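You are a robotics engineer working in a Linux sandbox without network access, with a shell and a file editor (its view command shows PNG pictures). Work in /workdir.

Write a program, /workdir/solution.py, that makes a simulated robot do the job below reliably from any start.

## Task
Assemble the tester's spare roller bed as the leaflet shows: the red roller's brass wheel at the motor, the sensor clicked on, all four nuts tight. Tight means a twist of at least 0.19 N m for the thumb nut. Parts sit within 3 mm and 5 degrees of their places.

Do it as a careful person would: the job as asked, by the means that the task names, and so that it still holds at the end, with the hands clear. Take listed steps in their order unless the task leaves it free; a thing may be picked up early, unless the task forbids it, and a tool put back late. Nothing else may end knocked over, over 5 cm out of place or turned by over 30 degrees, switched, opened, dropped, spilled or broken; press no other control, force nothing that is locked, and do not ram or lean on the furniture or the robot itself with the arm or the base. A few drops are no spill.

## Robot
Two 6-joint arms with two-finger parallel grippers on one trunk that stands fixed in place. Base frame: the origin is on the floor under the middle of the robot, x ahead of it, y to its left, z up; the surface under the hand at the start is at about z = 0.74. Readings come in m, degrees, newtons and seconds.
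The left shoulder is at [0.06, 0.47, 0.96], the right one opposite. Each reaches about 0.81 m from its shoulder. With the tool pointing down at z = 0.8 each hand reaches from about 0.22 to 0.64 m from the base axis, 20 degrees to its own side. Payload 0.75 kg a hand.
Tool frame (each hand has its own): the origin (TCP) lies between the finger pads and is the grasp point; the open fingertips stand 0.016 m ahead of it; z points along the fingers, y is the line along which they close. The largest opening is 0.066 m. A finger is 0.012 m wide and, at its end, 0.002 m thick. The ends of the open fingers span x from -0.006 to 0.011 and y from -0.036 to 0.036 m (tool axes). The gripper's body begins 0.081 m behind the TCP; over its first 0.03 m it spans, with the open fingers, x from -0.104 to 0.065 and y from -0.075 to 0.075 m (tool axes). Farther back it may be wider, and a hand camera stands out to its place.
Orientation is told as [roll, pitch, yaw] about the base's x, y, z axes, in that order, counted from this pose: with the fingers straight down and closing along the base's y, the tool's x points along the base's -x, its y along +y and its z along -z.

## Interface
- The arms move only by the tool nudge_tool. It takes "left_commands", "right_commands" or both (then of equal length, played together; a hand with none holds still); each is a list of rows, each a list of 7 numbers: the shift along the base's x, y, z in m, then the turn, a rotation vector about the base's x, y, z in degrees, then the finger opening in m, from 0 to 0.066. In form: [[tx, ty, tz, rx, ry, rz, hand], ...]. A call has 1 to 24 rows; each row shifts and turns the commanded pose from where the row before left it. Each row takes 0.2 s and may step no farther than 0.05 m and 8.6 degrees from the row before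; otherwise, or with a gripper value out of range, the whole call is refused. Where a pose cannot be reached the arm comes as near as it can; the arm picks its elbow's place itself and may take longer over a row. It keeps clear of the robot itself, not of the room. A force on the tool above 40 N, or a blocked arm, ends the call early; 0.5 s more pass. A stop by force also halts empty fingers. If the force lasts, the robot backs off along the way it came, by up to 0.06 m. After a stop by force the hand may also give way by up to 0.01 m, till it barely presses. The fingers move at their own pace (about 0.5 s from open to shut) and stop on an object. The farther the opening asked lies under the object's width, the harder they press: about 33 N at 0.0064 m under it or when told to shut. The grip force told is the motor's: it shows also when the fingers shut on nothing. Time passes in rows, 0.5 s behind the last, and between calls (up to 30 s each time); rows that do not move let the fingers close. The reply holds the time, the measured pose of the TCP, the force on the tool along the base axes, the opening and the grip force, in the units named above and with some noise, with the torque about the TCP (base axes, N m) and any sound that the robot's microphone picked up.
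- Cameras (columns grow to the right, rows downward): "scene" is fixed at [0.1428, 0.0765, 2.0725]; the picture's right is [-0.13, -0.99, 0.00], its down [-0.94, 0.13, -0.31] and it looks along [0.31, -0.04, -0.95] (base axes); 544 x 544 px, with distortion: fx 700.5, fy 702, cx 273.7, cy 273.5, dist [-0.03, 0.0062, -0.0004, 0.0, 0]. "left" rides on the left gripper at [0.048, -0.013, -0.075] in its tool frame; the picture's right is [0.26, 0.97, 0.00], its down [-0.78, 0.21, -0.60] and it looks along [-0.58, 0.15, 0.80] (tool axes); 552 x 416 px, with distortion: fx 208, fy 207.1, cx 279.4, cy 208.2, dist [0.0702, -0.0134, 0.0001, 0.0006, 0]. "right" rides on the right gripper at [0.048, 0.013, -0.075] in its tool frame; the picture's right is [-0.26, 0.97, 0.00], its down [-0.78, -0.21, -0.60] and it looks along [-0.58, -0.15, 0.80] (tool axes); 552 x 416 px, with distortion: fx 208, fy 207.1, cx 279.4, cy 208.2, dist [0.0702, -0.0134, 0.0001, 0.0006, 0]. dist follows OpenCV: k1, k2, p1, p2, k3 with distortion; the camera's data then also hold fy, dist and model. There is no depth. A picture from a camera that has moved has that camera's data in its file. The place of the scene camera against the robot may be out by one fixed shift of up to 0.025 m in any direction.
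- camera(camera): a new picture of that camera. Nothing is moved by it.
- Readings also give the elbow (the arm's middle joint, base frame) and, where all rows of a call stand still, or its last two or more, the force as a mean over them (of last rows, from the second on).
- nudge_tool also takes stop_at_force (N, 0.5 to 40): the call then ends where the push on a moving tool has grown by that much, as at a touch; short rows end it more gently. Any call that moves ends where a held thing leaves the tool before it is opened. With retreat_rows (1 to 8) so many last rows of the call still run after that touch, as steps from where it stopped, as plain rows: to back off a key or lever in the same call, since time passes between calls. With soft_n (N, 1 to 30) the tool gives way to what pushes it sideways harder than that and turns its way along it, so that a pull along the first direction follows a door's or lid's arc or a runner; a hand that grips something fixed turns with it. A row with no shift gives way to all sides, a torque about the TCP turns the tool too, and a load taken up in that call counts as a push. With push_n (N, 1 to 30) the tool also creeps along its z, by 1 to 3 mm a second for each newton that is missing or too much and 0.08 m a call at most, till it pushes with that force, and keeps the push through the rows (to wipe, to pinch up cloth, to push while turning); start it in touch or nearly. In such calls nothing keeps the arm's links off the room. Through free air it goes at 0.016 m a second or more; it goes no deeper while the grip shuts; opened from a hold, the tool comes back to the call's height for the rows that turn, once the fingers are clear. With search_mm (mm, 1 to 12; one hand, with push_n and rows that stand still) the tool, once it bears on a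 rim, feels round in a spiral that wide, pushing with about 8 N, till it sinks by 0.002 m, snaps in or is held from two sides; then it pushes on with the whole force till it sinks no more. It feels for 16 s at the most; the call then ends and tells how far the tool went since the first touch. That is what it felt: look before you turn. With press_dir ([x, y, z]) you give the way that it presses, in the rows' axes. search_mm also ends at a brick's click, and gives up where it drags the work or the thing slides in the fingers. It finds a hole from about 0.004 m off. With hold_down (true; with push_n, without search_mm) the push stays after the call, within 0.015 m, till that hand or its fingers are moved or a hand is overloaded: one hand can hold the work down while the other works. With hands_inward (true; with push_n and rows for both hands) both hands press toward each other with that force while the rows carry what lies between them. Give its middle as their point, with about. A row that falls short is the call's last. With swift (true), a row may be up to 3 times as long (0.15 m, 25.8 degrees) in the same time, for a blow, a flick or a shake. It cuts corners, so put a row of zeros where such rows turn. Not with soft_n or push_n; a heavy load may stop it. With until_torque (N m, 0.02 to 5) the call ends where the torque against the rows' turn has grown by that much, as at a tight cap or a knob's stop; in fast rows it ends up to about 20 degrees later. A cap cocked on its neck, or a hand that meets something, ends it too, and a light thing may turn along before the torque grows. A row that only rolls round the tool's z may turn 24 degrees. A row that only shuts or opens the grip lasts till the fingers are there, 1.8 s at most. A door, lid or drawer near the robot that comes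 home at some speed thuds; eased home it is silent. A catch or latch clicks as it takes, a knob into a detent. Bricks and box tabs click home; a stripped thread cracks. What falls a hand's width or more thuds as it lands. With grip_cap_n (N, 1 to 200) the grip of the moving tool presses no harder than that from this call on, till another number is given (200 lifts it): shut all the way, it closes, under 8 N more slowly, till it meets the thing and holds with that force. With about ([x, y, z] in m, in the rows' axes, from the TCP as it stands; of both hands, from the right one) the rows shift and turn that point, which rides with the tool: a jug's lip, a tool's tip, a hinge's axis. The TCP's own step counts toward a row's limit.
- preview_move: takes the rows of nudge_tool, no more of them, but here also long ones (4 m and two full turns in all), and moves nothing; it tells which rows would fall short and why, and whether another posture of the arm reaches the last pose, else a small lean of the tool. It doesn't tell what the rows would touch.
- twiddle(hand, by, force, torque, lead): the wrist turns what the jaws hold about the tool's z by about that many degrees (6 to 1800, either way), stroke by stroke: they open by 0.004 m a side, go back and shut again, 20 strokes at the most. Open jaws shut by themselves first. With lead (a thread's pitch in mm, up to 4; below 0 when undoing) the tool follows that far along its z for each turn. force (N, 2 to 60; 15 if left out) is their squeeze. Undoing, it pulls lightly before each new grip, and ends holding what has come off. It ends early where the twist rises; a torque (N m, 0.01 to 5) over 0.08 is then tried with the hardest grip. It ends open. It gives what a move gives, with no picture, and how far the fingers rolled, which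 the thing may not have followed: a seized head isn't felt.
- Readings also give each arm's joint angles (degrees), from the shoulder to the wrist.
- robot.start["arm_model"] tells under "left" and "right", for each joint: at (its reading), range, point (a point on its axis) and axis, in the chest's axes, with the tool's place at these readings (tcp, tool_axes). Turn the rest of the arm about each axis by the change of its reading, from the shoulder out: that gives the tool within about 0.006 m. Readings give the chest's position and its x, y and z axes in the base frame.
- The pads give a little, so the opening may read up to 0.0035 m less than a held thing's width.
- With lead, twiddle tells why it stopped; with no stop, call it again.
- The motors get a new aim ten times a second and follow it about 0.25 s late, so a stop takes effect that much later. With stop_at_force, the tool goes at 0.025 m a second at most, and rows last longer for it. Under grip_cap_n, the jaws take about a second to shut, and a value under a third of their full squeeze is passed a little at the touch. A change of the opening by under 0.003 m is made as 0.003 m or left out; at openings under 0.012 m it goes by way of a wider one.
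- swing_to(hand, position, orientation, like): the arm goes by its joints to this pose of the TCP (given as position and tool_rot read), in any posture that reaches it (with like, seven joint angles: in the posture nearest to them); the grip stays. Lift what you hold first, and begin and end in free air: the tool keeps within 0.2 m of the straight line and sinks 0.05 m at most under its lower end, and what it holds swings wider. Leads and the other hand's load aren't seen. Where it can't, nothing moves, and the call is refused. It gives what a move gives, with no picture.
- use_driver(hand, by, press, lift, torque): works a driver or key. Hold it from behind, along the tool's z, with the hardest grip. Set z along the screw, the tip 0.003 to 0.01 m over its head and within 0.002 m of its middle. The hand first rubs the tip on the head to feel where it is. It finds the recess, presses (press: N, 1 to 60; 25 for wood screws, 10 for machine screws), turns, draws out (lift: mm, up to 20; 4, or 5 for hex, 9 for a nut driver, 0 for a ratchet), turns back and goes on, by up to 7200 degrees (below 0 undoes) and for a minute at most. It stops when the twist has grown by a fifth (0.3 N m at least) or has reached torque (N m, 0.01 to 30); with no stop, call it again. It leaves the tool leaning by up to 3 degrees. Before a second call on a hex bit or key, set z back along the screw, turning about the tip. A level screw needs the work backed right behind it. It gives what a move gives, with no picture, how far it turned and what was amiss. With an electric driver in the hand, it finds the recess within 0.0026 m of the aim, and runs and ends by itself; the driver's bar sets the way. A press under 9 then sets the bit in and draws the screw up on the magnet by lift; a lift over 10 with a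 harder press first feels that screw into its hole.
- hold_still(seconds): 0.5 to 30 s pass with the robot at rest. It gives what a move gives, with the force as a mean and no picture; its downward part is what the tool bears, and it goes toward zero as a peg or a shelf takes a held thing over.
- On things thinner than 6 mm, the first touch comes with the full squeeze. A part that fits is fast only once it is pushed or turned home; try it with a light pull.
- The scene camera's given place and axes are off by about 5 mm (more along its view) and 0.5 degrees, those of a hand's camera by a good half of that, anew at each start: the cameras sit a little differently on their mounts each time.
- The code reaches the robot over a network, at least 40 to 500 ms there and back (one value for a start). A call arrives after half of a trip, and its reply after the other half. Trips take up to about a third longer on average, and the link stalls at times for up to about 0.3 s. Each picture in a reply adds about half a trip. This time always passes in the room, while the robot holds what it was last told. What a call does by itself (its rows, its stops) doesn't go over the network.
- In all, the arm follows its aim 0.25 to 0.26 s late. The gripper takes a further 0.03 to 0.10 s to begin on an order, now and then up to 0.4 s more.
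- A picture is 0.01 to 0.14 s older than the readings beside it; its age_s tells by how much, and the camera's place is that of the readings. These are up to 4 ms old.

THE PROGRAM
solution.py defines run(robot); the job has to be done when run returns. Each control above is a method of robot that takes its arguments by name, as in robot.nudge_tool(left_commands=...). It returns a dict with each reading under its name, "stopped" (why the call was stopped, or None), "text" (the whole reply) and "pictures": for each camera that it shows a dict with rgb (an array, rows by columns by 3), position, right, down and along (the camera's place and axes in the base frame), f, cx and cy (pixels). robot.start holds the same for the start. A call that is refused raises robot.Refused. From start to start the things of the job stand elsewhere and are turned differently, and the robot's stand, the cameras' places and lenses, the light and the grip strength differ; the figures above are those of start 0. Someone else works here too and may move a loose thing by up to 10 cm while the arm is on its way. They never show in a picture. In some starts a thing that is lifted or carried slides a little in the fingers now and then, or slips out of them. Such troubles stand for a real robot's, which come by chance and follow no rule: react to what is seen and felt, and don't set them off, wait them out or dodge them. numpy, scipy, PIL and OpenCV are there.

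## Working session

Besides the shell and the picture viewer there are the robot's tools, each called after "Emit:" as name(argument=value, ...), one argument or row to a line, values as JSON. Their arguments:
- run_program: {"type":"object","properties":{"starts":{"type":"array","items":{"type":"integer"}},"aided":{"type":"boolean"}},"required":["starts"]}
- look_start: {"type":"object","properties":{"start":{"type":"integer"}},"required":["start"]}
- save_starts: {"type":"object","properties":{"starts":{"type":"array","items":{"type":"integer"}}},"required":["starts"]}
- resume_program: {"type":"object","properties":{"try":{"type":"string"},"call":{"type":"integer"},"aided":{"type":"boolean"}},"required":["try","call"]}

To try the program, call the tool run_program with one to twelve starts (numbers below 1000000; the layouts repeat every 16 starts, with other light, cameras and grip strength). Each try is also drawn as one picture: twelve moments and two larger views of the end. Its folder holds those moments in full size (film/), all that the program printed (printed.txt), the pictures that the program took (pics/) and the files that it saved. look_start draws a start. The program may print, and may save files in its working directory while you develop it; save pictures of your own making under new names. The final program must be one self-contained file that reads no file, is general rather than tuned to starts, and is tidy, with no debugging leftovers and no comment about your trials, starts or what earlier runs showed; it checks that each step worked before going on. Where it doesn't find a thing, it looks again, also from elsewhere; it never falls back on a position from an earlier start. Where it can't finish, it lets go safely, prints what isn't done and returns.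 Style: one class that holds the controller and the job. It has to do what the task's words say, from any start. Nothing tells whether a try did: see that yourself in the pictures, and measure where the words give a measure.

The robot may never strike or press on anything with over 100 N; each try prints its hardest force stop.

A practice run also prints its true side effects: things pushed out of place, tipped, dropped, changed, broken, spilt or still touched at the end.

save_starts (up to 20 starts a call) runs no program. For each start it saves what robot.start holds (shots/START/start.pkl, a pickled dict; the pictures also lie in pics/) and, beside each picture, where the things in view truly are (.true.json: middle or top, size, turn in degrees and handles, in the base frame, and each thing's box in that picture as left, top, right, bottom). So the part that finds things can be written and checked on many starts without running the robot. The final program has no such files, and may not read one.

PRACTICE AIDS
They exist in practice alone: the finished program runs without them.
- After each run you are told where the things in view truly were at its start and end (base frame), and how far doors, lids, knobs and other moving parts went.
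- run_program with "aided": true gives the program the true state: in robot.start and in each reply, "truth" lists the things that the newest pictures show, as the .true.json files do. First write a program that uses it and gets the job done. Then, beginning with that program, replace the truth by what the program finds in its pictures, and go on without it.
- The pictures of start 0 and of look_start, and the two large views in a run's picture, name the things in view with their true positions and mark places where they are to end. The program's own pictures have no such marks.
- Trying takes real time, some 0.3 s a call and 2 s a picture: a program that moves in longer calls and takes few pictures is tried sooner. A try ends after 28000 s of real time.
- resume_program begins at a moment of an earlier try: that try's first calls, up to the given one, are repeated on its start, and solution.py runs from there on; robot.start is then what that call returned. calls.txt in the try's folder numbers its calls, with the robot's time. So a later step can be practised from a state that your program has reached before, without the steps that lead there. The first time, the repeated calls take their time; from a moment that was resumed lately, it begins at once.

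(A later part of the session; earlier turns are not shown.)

```bash
cd /workdir; python3 -c "
import json,pickle
for i in range(3,16):
    t=json.load(open(f'shots/{i}/pics/000_scene.true.json'))['things']
    s=pickle.load(open(f'shots/{i}/start.pkl','rb'))
    print('--',i, s['left_position'],s['right_position'],s['pictures']['scene']['position'])
    print('   '+'; '.join('%s %s %s'%(o['name'].split()[-1] if 'roller' not in o['name'].split()[-1] else o['name'][:5],o.get('centre',o),o.get('yaw')) for o in t))
"
```

```text
-- 3 [0.3784, 0.1753, 0.9797] [0.3049, -0.179, 1.0835] [0.2325 0.2848 2.0507]
   frame [0.502, 0.001, 0.77] -78.0; drive [0.564, 0.252, 0.759] -96.0; idle  [0.567, 0.349, 0.759] -96.0; idle  [0.562, 0.301, 0.759] -96.0; idle  [0.551, 0.206, 0.759] -96.0; bar [0.58, -0.285, 0.758] -90.0; bar [0.659, -0.161, 0.758] -98.0; sensor [0.505, -0.385, 0.756] -90.0; nut [0.515, -0.183, 0.751] 90.0; nut [0.493, -0.235, 0.751] 90.0; nut [0.335, -0.296, 0.747] -155.0; nut [0.437, -0.327, 0.747] 3.0; tray [0.559, 0.276, 0.748] -96.0; playmat [0.536, 0.512, 0.76] None; tray [0.56, -0.285, 0.746] -90.0; tray [0.535, 0.515, 0.757] -90.0
-- 4 [0.3362, 0.1058, 0.9861] [0.3739, -0.1839, 1.0062] [0.3022 0.175  1.786 ]
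   frame [0.573, 0.027, 0.77] 5.0; drive [0.568, 0.295, 0.759] -87.0; idle  [0.556, 0.39, 0.759] -87.0; idle  [0.558, 0.342, 0.759] -87.0; idle  [0.562, 0.247, 0.759] -87.0; bar [0.522, -0.264, 0.758] -89.0; bar [0.625, -0.26, 0.756] -112.0; sensor [0.348, -0.315, 0.752] -136.0; nut [0.465, -0.133, 0.751] 90.0; nut [0.443, -0.185, 0.751] 90.0; nut [0.451, -0.226, 0.751] 167.0; nut [0.353, -0.232, 0.747] -62.0; tray [0.51, -0.235, 0.746] -90.0; tray [0.559, 0.317, 0.748] -87.0
-- 5 [0.3241, 0.1399, 1.032] [0.3152, -0.1586, 1.0667] [ 0.2562 -0.273   1.725 ]
   frame [0.417, 0.027, 0.77] 178.0; drive [0.554, 0.239, 0.759] -89.0; idle  [0.545, 0.334, 0.759] -89.0; idle  [0.546, 0.286, 0.759] -89.0; idle  [0.547, 0.19, 0.759] -89.0; bar [0.524, -0.264, 0.758] 97.0; bar [0.58, -0.285, 0.758] -90.0; sensor [0.455, -0.385, 0.756] -90.0; nut [0.465, -0.183, 0.751] 90.0; nut [0.443, -0.235, 0.751] 90.0; nut [0.448, -0.332, 0.751] -92.0; nut [0.363, -0.344, 0.747] -167.0; tray [0.546, 0.261, 0.748] -89.0; tray [0.51, -0.285, 0.746] -90.0
-- 6 [0.2708, 0.0991, 1.0773] [0.3707, -0.1908, 1.0253] [0.1678 0.0761 1.734 ]
   frame [0.552, 0.052, 0.77] -81.0; drive [0.478, 0.309, 0.759] -89.0; idle  [0.469, 0.405, 0.759] -89.0; idle  [0.47, 0.357, 0.759] -89.0; idle  [0.472, 0.261, 0.759] -89.0; bar [0.53, -0.235, 0.758] -90.0; bar [0.58, -0.235, 0.758] -90.0; sensor [0.331, -0.299, 0.752] 178.0; nut [0.465, -0.133, 0.751] 90.0; nut [0.443, -0.185, 0.751] 90.0; nut [0.391, -0.215, 0.747] 129.0; nut [0.443, -0.289, 0.751] 90.0; tray [0.51, -0.235, 0.746] -90.0
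-- 7 [0.3371, 0.1044, 1.0262] [0.3333, -0.1154, 1.0465] [ 0.3045 -0.0656  1.7998]
   frame [0.591, 0.05, 0.77] -102.0; drive [0.559, 0.309, 0.759] -90.0; idle  [0.551, 0.405, 0.759] -90.0; idle  [0.551, 0.357, 0.759] -90.0; idle  [0.552, 0.261, 0.759] -90.0; bar [0.58, -0.235, 0.758] -90.0; bar [0.642, -0.3, 0.758] -99.0; sensor [0.505, -0.335, 0.756] -90.0; nut [0.515, -0.133, 0.751] 90.0; nut [0.493, -0.185, 0.751] 90.0; nut [0.372, -0.249, 0.747] 130.0; nut [0.31, -0.261, 0.747] 9.0; tray [0.56, -0.235, 0.746] -90.0; tray [0.551, 0.332, 0.748] -90.0
-- 8 [0.3867, 0.1542, 0.9588] [0.3093, -0.1703, 1.0541] [ 0.3451 -0.2904  1.7185]
   frame [0.546, -0.016, 0.77] 3.0; drive [0.588, 0.235, 0.759] -111.0; idle  [0.615, 0.328, 0.759] -111.0; idle  [0.598, 0.283, 0.759] -111.0; idle  [0.563, 0.193, 0.759] -111.0; bar [0.58, -0.285, 0.758] -90.0; bar [0.63, -0.285, 0.758] -90.0; sensor [0.437, -0.403, 0.752] 117.0; nut [0.515, -0.183, 0.751] 90.0; nut [0.493, -0.235, 0.751] 90.0; nut [0.487, -0.294, 0.751] -21.0; nut [0.405, -0.345, 0.747] -83.0; tray [0.589, 0.259, 0.748] -111.0; tray [0.56, -0.285, 0.746] -90.0; playmat [0.536, 0.512, 0.76] None; tray [0.535, 0.515, 0.757] -90.0
-- 9 [0.348, 0.0519, 0.9566] [0.3471, -0.2318, 1.0578] [ 0.2853 -0.3567  1.6999]
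   frame [0.572, -0.105, 0.77] -97.0; drive [0.522, 0.129, 0.759] -93.0; idle  [0.518, 0.225, 0.759] -93.0; idle  [0.516, 0.177, 0.759] -93.0; idle  [0.512, 0.081, 0.759] -93.0; bar [0.58, -0.385, 0.758] -90.0; bar [0.655, -0.367, 0.755] 90.0; sensor [0.38, -0.456, 0.752] 153.0; nut [0.515, -0.283, 0.751] 90.0; nut [0.493, -0.335, 0.751] 90.0; nut [0.437, -0.359, 0.747] -6.0; nut [0.518, -0.485, 0.751] 159.0; tray [0.515, 0.152, 0.748] -93.0; tray [0.56, -0.385, 0.746] -90.0; playmat [0.536, 0.412, 0.76] None
-- 10 [0.3355, 0.1087, 1.0202] [0.4001, -0.3053, 1.0532] [0.1175 0.13   2.0749]
   frame [0.576, -0.051, 0.77] 17.0; drive [0.546, 0.183, 0.759] -93.0; idle  [0.543, 0.28, 0.759] -93.0; idle  [0.54, 0.232, 0.759] -93.0; idle  [0.535, 0.136, 0.759] -93.0; bar [0.577, -0.447, 0.758] -88.0; bar [0.67, -0.346, 0.757] -72.0; sensor [0.375, -0.423, 0.752] 63.0; nut [0.515, -0.233, 0.751] 90.0; nut [0.493, -0.285, 0.751] 90.0; nut [0.436, -0.352, 0.747] -28.0; nut [0.471, -0.412, 0.751] 68.0; tray [0.56, -0.335, 0.746] -90.0; tray [0.539, 0.207, 0.748] -93.0
-- 11 [0.3426, 0.0821, 1.0165] [0.3754, -0.1811, 0.9787] [0.1595 0.0994 1.7324]
   frame [0.5, 0.011, 0.77] -91.0; drive [0.502, 0.25, 0.759] -82.0; idle  [0.482, 0.344, 0.759] -82.0; idle  [0.488, 0.296, 0.759] -82.0; idle  [0.501, 0.201, 0.759] -82.0; bar [0.519, -0.244, 0.758] -85.0; bar [0.58, -0.285, 0.758] -90.0; sensor [0.433, -0.389, 0.756] -76.0; nut [0.465, -0.183, 0.751] 90.0; nut [0.443, -0.235, 0.751] 90.0; nut [0.316, -0.271, 0.747] 150.0; nut [0.341, -0.337, 0.747] 58.0; tray [0.51, -0.285, 0.746] -90.0; tray [0.491, 0.272, 0.748] -82.0; leaflet [0.767, -0.12, 0.873] -91.0
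-- 12 [0.3675, 0.197, 1.022] [0.3284, -0.1289, 1.059] [0.1266 0.0684 2.0911]
   frame [0.537, 0.038, 0.77] 10.0; drive [0.561, 0.272, 0.759] -93.0; idle  [0.559, 0.369, 0.759] -93.0; idle  [0.556, 0.321, 0.759] -93.0; idle  [0.551, 0.225, 0.759] -93.0; bar [0.517, -0.296, 0.758] -75.0; bar [0.633, -0.231, 0.746] 87.0; sensor [0.307, -0.311, 0.752] 171.0; nut [0.465, -0.133, 0.751] 90.0; nut [0.443, -0.185, 0.751] 90.0; nut [0.309, -0.235, 0.747] 48.0; nut [0.362, -0.24, 0.747] 172.0; tray [0.555, 0.296, 0.748] -93.0; tray [0.51, -0.235, 0.746] -90.0
-- 13 [0.2767, 0.0821, 1.0706] [0.3577, -0.215, 1.0435] [0.2561 0.0924 1.8199]
   frame [0.489, -0.004, 0.77] -94.0; drive [0.556, 0.26, 0.759] -89.0; idle  [0.546, 0.356, 0.759] -89.0; idle  [0.547, 0.308, 0.759] -89.0; idle  [0.549, 0.212, 0.759] -89.0; bar [0.415, -0.436, 0.748] 177.0; bar [0.619, -0.367, 0.757] -125.0; sensor [0.475, -0.385, 0.756] -94.0; nut [0.465, -0.183, 0.751] 90.0; nut [0.443, -0.235, 0.751] 90.0; nut [0.485, -0.323, 0.751] 11.0; nut [0.443, -0.339, 0.751] 90.0; tray [0.51, -0.285, 0.746] -90.0
-- 14 [0.2846, 0.0476, 1.0689] [0.4001, -0.2892, 1.0316] [0.2191 0.1135 1.7761]
   frame [0.459, -0.05, 0.77] -7.0; drive [0.55, 0.204, 0.759] -80.0; idle  [0.525, 0.297, 0.759] -80.0; idle  [0.534, 0.25, 0.759] -80.0; idle  [0.55, 0.156, 0.759] -80.0; bar [0.527, -0.367, 0.758] 79.0; bar [0.606, -0.388, 0.758] 78.0; sensor [0.455, -0.435, 0.756] -90.0; nut [0.465, -0.233, 0.751] 90.0; nut [0.443, -0.285, 0.751] 90.0; nut [0.428, -0.328, 0.751] 90.0; nut [0.386, -0.398, 0.747] 30.0; tray [0.51, -0.335, 0.746] -90.0
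-- 15 [0.2799, 0.0699, 1.0617] [0.3731, -0.1861, 1.0135] [0.2871 0.4137 1.599 ]
   frame [0.466, -0.052, 0.77] 86.0; drive [0.569, 0.202, 0.759] -98.0; idle  [0.575, 0.299, 0.759] -98.0; idle  [0.568, 0.251, 0.759] -98.0; idle  [0.555, 0.156, 0.759] -98.0; bar [0.58, -0.335, 0.758] -90.0; bar [0.675, -0.23, 0.748] -92.0; sensor [0.525, -0.441, 0.756] 116.0; nut [0.515, -0.233, 0.751] 90.0; nut [0.493, -0.285, 0.751] 90.0; nut [0.539, -0.323, 0.751] -146.0; nut [0.357, -0.366, 0.747] 138.0; tray [0.56, -0.335, 0.746] -90.0
```

View /workdir/runs/002_start1/pics/000_scene.png

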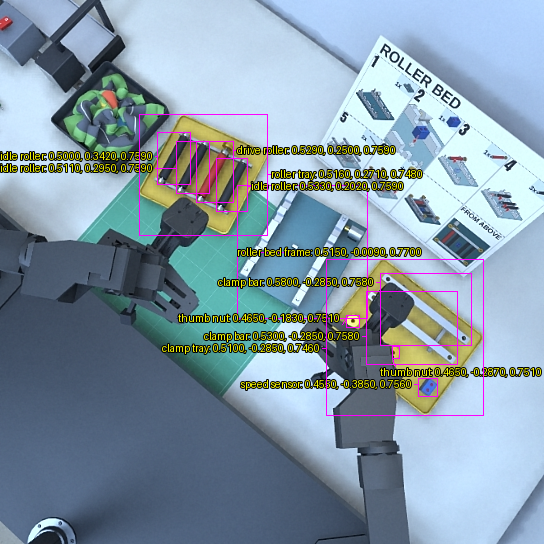

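```bash
mkdir -p /workdir/dev; cd /workdir; cat > solution.py <<'EOF'
import numpy as np, pickle, os, time
from scipy.spatial.transform import Rotation as Rot
R0=np.diag([-1.,1,-1])
def rot_of(rpy): return Rot.from_euler('xyz',rpy,degrees=True).as_matrix()@R0
class X:
    def __init__(s,robot):
        s.r=robot; s.last=robot.start; s.log=[]
        s.cmd={h:(np.array(s.last[h+'_position']),rot_of(s.last[h+'_tool_rot'])) for h in('left','right')}
    def go(s,h,p,R,g=0.066,**k):
        p0,Ra=s.cmd[h]
        p=np.array(p,float)
        rv=Rot.from_matrix(R@Ra.T).as_rotvec(degrees=True)
        n=int(max(1,np.ceil(np.linalg.norm(p-p0)/0.03),np.ceil(np.linalg.norm(rv)/7)))
        rows=[list((p-p0)/n)+list(rv/n)+[g]]*n
        while rows:
            t=time.time()
            s.last=s.r.nudge_tool(**{h+'_commands':[[float(x) for x in r] for r in rows[:24]]},**k); rows=rows[24:]
            print('cmd',h,p,'->',s.last[h+'_position'],s.last[h+'_tool_rot'],s.last[h+'_force'],list(s.last['pictures']),s.last['stopped'],s.last['time'],round(time.time()-t,2))
        s.cmd[h]=(p,R)
    def snap(s,c):
        t=time.time()
        r=s.r.camera(camera=c); s.log.append((c,r,s.last)); print('snap',c,round(time.time()-t,2)); return r
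def run(robot):
    print(os.getcwd(), os.path.exists('/workdir/dev'), os.cpu_count())
    x=X(robot)
    x.go('left',[0.3,0.45,1.0],rot_of([0,0,0]))
    print(x.last['text']); print(x.last.keys())
    x.go('right',[0.3,-0.5,1.05],rot_of([0,0,0]))
    r=x.snap('scene'); print(r['text']); print(r.keys()); print(r.get('truth'))
    for p,yaw in [([0.5,0.03,0.93],0),([0.5,0.03,0.86],0),([0.53,0.03,0.82],0),([0.53,0.03,0.82],0),([0.53,0.03,0.86],-45),([0.53,0.03,0.86],-90),([0.53,0.03,0.86],45),([0.53,0.03,0.86],90),([0.58,0.28,0.86],0)]:
        x.go('left',p,rot_of([0,0,yaw])); x.snap('left')
    x.go('left',[0.3,0.45,1.0],rot_of([0,0,0]))
    for p,yaw in [([0.5,-0.25,0.93],0),([0.479,-0.35,0.82],0),([0.493,-0.185,0.80],0),([0.58,-0.235,0.82],0)]:
        x.go('right',p,rot_of([0,0,yaw])); x.snap('right')
    pickle.dump(x.log,open('log.pkl','wb'))
EOF
```

```text
(no output)
```

Emit:
run_program(
  starts=[0],
  aided=true,
)

```text
start 0: the program ran to its end; ended at 37 s after 30 calls; force stops 0; side effects: none; picture: runs/003_start0/film.png
truly, at the start (base frame, m): roller bed frame middle [0.536, 0.031, 0.77], turned -90.0 degrees; drive roller middle [0.612, 0.284, 0.759], turned -83.0 degrees; idle roller middle [0.593, 0.378, 0.759], turned -83.0 degrees; idle roller middle [0.599, 0.331, 0.759], turned -83.0 degrees; idle roller middle [0.61, 0.235, 0.759], turned -83.0 degrees; clamp bar middle [0.58, -0.235, 0.758], turned -90.0 degrees; clamp bar middle [0.661, -0.219, 0.758], turned 108.0 degrees; speed sensor middle [0.479, -0.35, 0.756], turned -95.0 degrees; thumb nut middle [0.515, -0.133, 0.751], turned 90.0 degrees; thumb nut middle [0.493, -0.185, 0.751], turned 90.0 degrees; thumb nut middle [0.436, -0.257, 0.747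], turned -140.0 degrees; thumb nut middle [0.493, -0.289, 0.751], turned 90.0 degrees; clamp tray middle [0.56, -0.235, 0.746], turned -90.0 degrees; roller tray middle [0.602, 0.306, 0.748], turned -83.0 degrees
truly, at the end (base frame, m): roller bed frame middle [0.536, 0.031, 0.77], turned -90.0 degrees; drive roller middle [0.612, 0.284, 0.759], turned -83.0 degrees; idle roller middle [0.593, 0.378, 0.759], turned -83.0 degrees; idle roller middle [0.599, 0.331, 0.759], turned -83.0 degrees; idle roller middle [0.61, 0.235, 0.759], turned -83.0 degrees; clamp bar middle [0.58, -0.235, 0.758], turned -90.0 degrees; clamp bar middle [0.661, -0.219, 0.758], turned 108.0 degrees; speed sensor middle [0.479, -0.35, 0.756], turned -95.0 degrees; thumb nut middle [0.515, -0.133, 0.751], turned 90.0 degrees; thumb nut middle [0.493, -0.185, 0.751], turned 90.0 degrees; thumb nut middle [0.436, -0.257, 0.747], turned -140.0 degrees; thumb nut middle [0.493, -0.289, 0.751], turned 90.0 degrees; clamp tray middle [0.56, -0.235, 0.746], turned -90.0 degrees; playmat middle [0.536, 0.562, 0.76], its own corners [[0.465, 0.656, 0.745], [0.483, 0.478, 0.746], [0.608, 0.467, 0.778], [0.596, 0.656, 0.745]], 29% lying open; mat tray middle [0.535, 0.565, 0.757], turned -90.0 degrees; roller bed leaflet middle [0.853, 0.083, 0.873], turned -88.0 degrees
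 -140.0, 'tilt': 0, 'foot_top_z': [0.74, 0.755]}, {'name': 'thumb nut', 'centre': [0.493, -0.289, 0.751], 'size': [0.026, 0.026, 0.015], 'yaw': 90.0, 'tilt': 0, 'foot_top_z': [0.744, 0.759]}, {'name': 'playmat', 'centre': [0.536, 0.562, 0.76], 'corners': [[0.465, 0.656, 0.745], [0.46, 0.485, 0.775], [0.62, 0.476, 0.775], [0.619, 0.638, 0.748]], 'top_z': 0.789, 'own_corners': [[0.465, 0.656, 0.745], [0.483, 0.478, 0.746], [0.608, 0.467, 0.778], [0.596, 0.656, 0.745]], 'lies_open': 0.29}, {'name': 'mat tray', 'centre': [0.535, 0.565, 0.757], 'size': [0.19, 0.19, 0.035], 'yaw': -90.0, 'tilt': 0, 'foot_top_z': [0.74, 0.775]}, {'name': 'roller tray', 'centre': [0.602, 0.306, 0.748], 'size': [0.22, 0.21, 0.017], 'yaw': -83.0, 'tilt': 0, 'foot_top_z': [0.74, 0.757]}]
cmd left [0.5  0.03 0.93] -> [0.4822, 0.0705, 0.9381] [-0.6, -0.3, 0.0] [-5.3, 5.3, 1.0] [] None 9.4 1.86
snap left 1.35
cmd left [0.5  0.03 0.86] -> [0.4769, 0.076, 0.8537] [0.8, 1.0, 0.2] [9.5, -9.7, -0.5] [] None 10.7 1.59
snap left 1.64
cmd left [0.53 0.03 0.82] -> [0.5089, 0.074, 0.8251] [-0.1, 0.1, 0.2] [-14.0, 12.0, 0.3] [] None 11.9 1.33
snap left 1.09
cmd left [0.53 0.03 0.82] -> [0.5086, 0.0742, 0.8245] [0.0, 0.2, 0.2] [-13.3, 10.3, 0.5] [] None 12.9 0.97
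snap left 0.95
cmd left [0.53 0.03 0.86] -> [0.5074, 0.073, 0.8482] [-0.6, 0.4, -28.9] [-4.8, 4.7, 2.0] [] None 14.7 1.58
snap left 0.98
cmd left [0.53 0.03 0.86] -> [0.5036, 0.0747, 0.8442] [-1.8, 0.8, -73.7] [0.4, -0.2, -0.1] [] None 16.8 2.22
snap left 1.92
cmd left [0.53 0.03 0.86] -> [0.5069, 0.0752, 0.8468] [0.7, -1.1, 61.1] [-4.2, 3.7, 1.3] [] None 21.6 6.28
snap left 2.23
cmd left [0.53 0.03 0.86] -> [0.5071, 0.0753, 0.8409] [0.7, -1.3, 70.6] [2.0, -1.7, -1.9] [] None 22.7 1.01
snap left 1.42
cmd left [0.58 0.28 0.86] -> [0.5545, 0.322, 0.8395] [-1.0, 1.5, -18.9] [14.8, -4.5, -2.4] [] None 26.0 2.68
snap left 1.08
cmd left [0.3  0.45 1.  ] -> [0.279, 0.4902, 0.9954] [-1.2, -0.4, -19.1] [6.9, 0.1, 1.6] [] None 29.1 2.36
cmd right [ 0.5  -0.25  0.93] -> [0.4988, -0.2522, 0.9299] [0.0, 0.1, 0.0] [-10.2, -5.6, -2.3] [] None 32.1 2.68
snap right 0.93
cmd right [ 0.479 -0.35   0.82 ] -> [0.4789, -0.3519, 0.8204] [-0.1, 0.3, -0.1] [7.7, 2.5, -1.0] [] None 34.0 1.87
snap right 0.98
cmd right [ 0.493 -0.185  0.8  ] -> [0.4906, -0.1895, 0.8] [-0.1, 0.0, 0.1] [-10.7, -6.7, 1.2] [] None 35.9 1.41
snap right 1.47
cmd right [ 0.58  -0.235  0.82 ] -> [0.5784, -0.2379, 0.8195] [-0.1, 0.0, -0.4] [-15.4, -7.1, -0.1] [] None 37.3 1.29
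snap right 1.0
```

```bash
cd /workdir; ls -R runs/003_start0 | head -70; cut -c1-400 runs/003_start0/printed.txt | head -70; cat runs/003_start0/calls.txt | cut -c1-200
```

```text
runs/003_start0:
calls.txt
film
film.png
log.pkl
pics
printed.txt
solution.py

runs/003_start0/film:
00_0s.png
01_6s.png
02_6s.png
03_6s.png
04_11s.png
05_17s.png
06_17s.png
07_23s.png
08_29s.png
09_36s.png
10_36s.png
11_37s.png

runs/003_start0/pics:
000_left.json
000_left.png
000_right.json
000_right.png
000_scene.json
000_scene.png
004_scene.json
004_scene.png
006_left.json
006_left.png
009_left.json
009_left.png
011_left.json
011_left.png
013_left.json
013_left.png
015_left.json
015_left.png
018_left.json
018_left.png
020_left.json
020_left.png
023_left.json
023_left.png
025_left.json
025_left.png
029_right.json
029_right.png
031_right.json
031_right.png
034_right.json
034_right.png
036_right.json
036_right.png
/workdir/runs/003_start0 True 2
cmd left [0.3  0.45 1.  ] -> [0.3003, 0.4479, 1.0057] [-0.7, 0.4, -0.1] [6.3, -1.9, 3.0] [] None 2.9 1.27
time: 2.9
left_position: [0.3003, 0.4479, 1.0057]
left_tool_rot: [-0.7, 0.4, -0.1]
left_force: [6.3, -1.9, 3.0]
left_ft_torque: [0.08, 0.23, 0.0]
left_grip_width: 0.066
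left_grasp_force: 0.0
left_joint angles: [4.7, -21.1, 0.0, 121.8, 0.7, 79.6, 4.4]
left_elbow: [0.0082, 0.474, 1.2611]
right_position: [0.4418, -0.2417, 0.9809]
right_tool_rot: [-0.5, 0.7, 0.2]
right_force: [5.1, 2.7, 1.9]
right_ft_torque: [-0.18, 0.18, 0.01]
right_grip_width: 0.066
right_grasp_force: 0.0
right_joint angles: [30.9, 18.4, 0.0, 80.2, 0.0, 82.2, 30.7]
right_elbow: [0.1899, -0.3919, 1.226]
left joints allow a turn about the tool's z of: [180.0, -170.0]
chest position: [0.0001, -0.0001, 0.96]
chest axes: [[1.0, 0.0, 0.0], [0.0, 1.0, 0.0], [0.0, 0.0, 1.0]]
dict_keys(['stopped', 'text', 'time', 'left_position', 'left_tool_rot', 'left_force', 'left_ft_torque', 'left_grip_width', 'left_grasp_force', 'left_joint angles', 'left_elbow', 'right_position', 'right_tool_rot', 'right_force', 'right_ft_torque', 'right_grip_width', 'right_grasp_force', 'right_joint angles', 'right_elbow', "left joints allow a turn about the tool's z of", 'chest position', 'chest
cmd right [ 0.3  -0.5   1.05] -> [0.3044, -0.5, 1.0581] [0.3, -0.4, -0.1] [6.8, -1.1, 3.1] [] None 5.7 1.24
snap scene 0.88
taken
dict_keys(['stopped', 'text', 'taken', 'truth', 'pictures'])
[{'name': 'roller bed frame', 'centre': [0.536, 0.031, 0.77], 'size': [0.23, 0.193, 0.06], 'yaw': -90.0, 'tilt': 0, 'foot_top_z': [0.74, 0.8]}, {'name': 'drive roller', 'centre': [0.612, 0.284, 0.759], 'size': [0.025, 0.144, 0.025], 'yaw': -83.0, 'tilt': 7, 'foot_top_z': [0.745, 0.773]}, {'name': 'idle roller', 'centre': [0.593, 0.378, 0.759], 'size': [0.02, 0.128, 0.02], 'yaw': -83.0, 'tilt': 7, 
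cmd left [0.5  0.03 0.93] -> [0.4822, 0.0705, 0.9381] [-0.6, -0.3, 0.0] [-5.3, 5.3, 1.0] [] None 9.4 1.86
snap left 1.35
cmd left [0.5  0.03 0.86] -> [0.4769, 0.076, 0.8537] [0.8, 1.0, 0.2] [9.5, -9.7, -0.5] [] None 10.7 1.59
snap left 1.64
cmd left [0.53 0.03 0.82] -> [0.5089, 0.074, 0.8251] [-0.1, 0.1, 0.2] [-14.0, 12.0, 0.3] [] None 11.9 1.33
snap left 1.09
cmd left [0.53 0.03 0.82] -> [0.5086, 0.0742, 0.8245] [0.0, 0.2, 0.2] [-13.3, 10.3, 0.5] [] None 12.9 0.97
snap left 0.95
cmd left [0.53 0.03 0.86] -> [0.5074, 0.073, 0.8482] [-0.6, 0.4, -28.9] [-4.8, 4.7, 2.0] [] None 14.7 1.58
snap left 0.98
cmd left [0.53 0.03 0.86] -> [0.5036, 0.0747, 0.8442] [-1.8, 0.8, -73.7] [0.4, -0.2, -0.1] [] None 16.8 2.22
snap left 1.92
cmd left [0.53 0.03 0.86] -> [0.5069, 0.0752, 0.8468] [0.7, -1.1, 61.1] [-4.2, 3.7, 1.3] [] None 21.6 6.28
snap left 2.23
cmd left [0.53 0.03 0.86] -> [0.5071, 0.0753, 0.8409] [0.7, -1.3, 70.6] [2.0, -1.7, -1.9] [] None 22.7 1.01
snap left 1.42
cmd left [0.58 0.28 0.86] -> [0.5545, 0.322, 0.8395] [-1.0, 1.5, -18.9] [14.8, -4.5, -2.4] [] None 26.0 2.68
snap left 1.08
cmd left [0.3  0.45 1.  ] -> [0.279, 0.4902, 0.9954] [-1.2, -0.4, -19.1] [6.9, 0.1, 1.6] [] None 29.1 2.36
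cmd right [ 0.5  -0.25  0.93] -> [0.4988, -0.2522, 0.9299] [0.0, 0.1, 0.0] [-10.2, -5.6, -2.3] [] None 32.1 2.68
snap right 0.93
cmd right [ 0.479 -0.35   0.82 ] -> [0.4789, -0.3519, 0.8204] [-0.1, 0.3, -0.1] [7.7, 2.5, -1.0] [] None 34.0 1.87
snap right 0.98
cmd right [ 0.493 -0.185  0.8  ] -> [0.4906, -0.1895, 0.8] [-0.1, 0.0, 0.1] [-10.7, -6.7, 1.2] [] None 35.9 1.41
snap right 1.47
cmd right [ 0.58  -0.235  0.82 ] -> [0.5784, -0.2379, 0.8195] [-0.1, 0.0, -0.4] [-15.4, -7.1, -0.1] [] None 37.3 1.29
snap right 1.0
1 2.9 s nudge_tool
2 5.7 s nudge_tool
3 5.7 s camera
4 9.4 s nudge_tool
5 9.5 s camera
6 10.7 s nudge_tool
7 10.9 s camera
8 11.9 s nudge_tool
9 12.0 s camera
10 12.9 s nudge_tool
11 13.0 s camera
12 14.7 s nudge_tool
13 14.8 s camera
14 16.8 s nudge_tool
15 16.9 s camera
16 21.6 s nudge_tool
17 21.6 s camera
18 22.7 s nudge_tool
19 22.8 s camera
20 26.0 s nudge_tool
21 26.1 s camera
22 29.1 s nudge_tool
23 32.1 s nudge_tool
24 32.2 s camera
25 34.0 s nudge_tool
26 34.0 s camera
27 35.9 s nudge_tool
28 35.9 s camera
29 37.3 s nudge_tool
30 37.4 s camera
```

View /workdir/runs/003_start0/film.png

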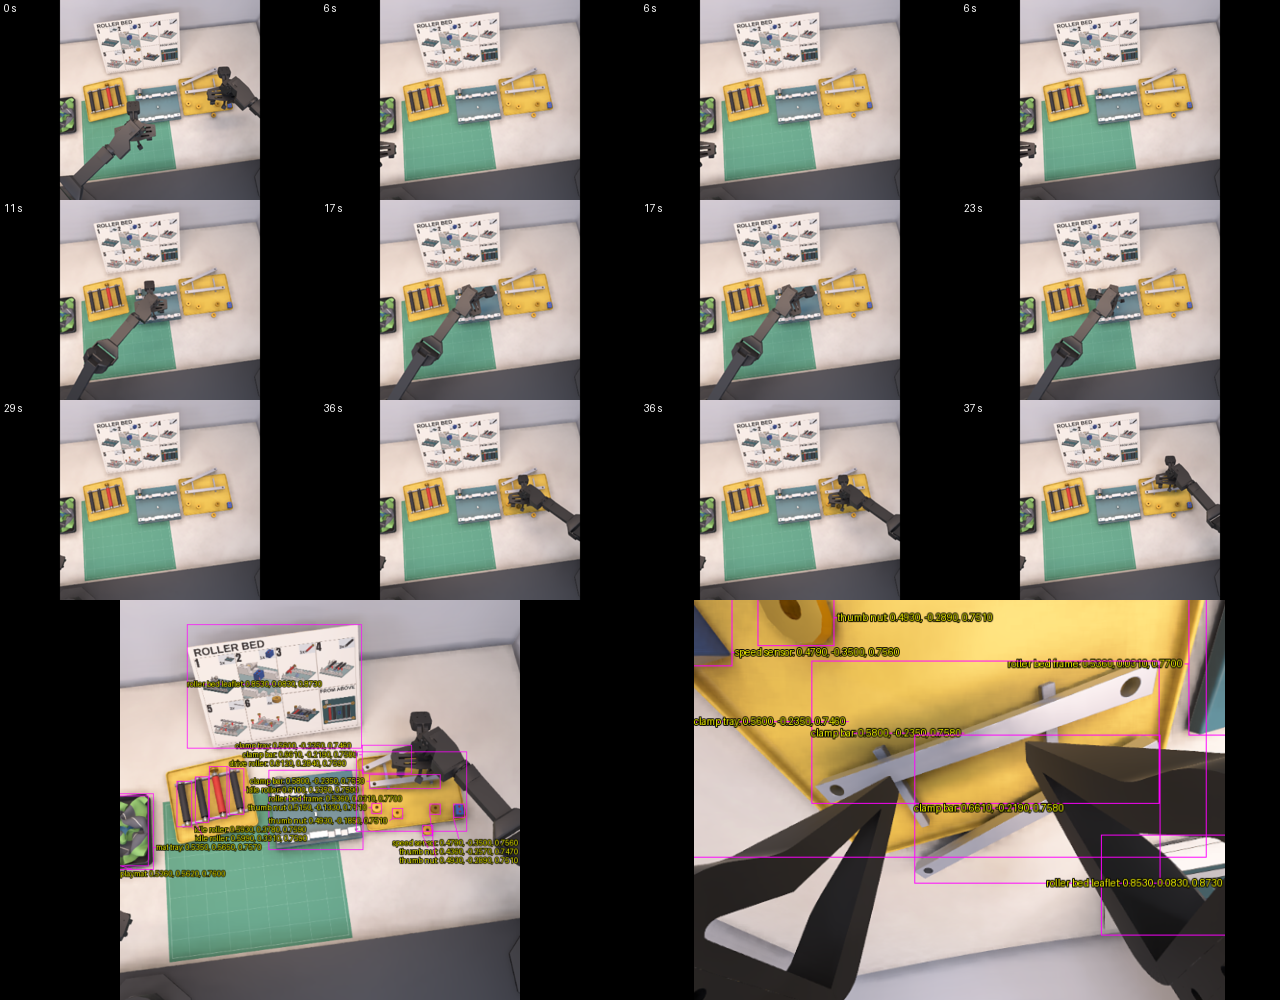

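```bash
cd /workdir; cat > dev/mont.py <<'EOF'
import sys
from PIL import Image, ImageDraw
def mont(files,out,cols=2,scale=1.5,crop=None):
    ims=[Image.open(f).convert('RGB') for f in files]
    if crop: ims=[i.crop(crop) for i in ims]
    w=int(max(i.width for i in ims)*scale);h=int(max(i.height for i in ims)*scale)
    W=Image.new('RGB',(w*cols,h*((len(ims)+cols-1)//cols)))
    for k,i in enumerate(ims):
        i=i.resize((int(i.width*scale),int(i.height*scale)),Image.BICUBIC)
        ImageDraw.Draw(i).text((3,3),files[k].split('/')[-1],fill=(255,0,255))
        W.paste(i,((k%cols)*w,(k//cols)*h))
    W.save(out)
if __name__=='__main__':
    mont(sys.argv[4:],sys.argv[1],int(sys.argv[2]),float(sys.argv[3]))
EOF
P=runs/003_start0/pics; python3 dev/mont.py pics/a.png 2 1.7 $P/009_left.png $P/011_left.png $P/018_left.png $P/020_left.png;  python3 dev/mont.py pics/b.png 2 1.7 $P/025_left.png $P/029_right.png $P/031_right.png $P/034_right.png; python3 dev/mont.py pics/c.png 1 2.5 $P/004_scene.png
```

```text
(no output)
```

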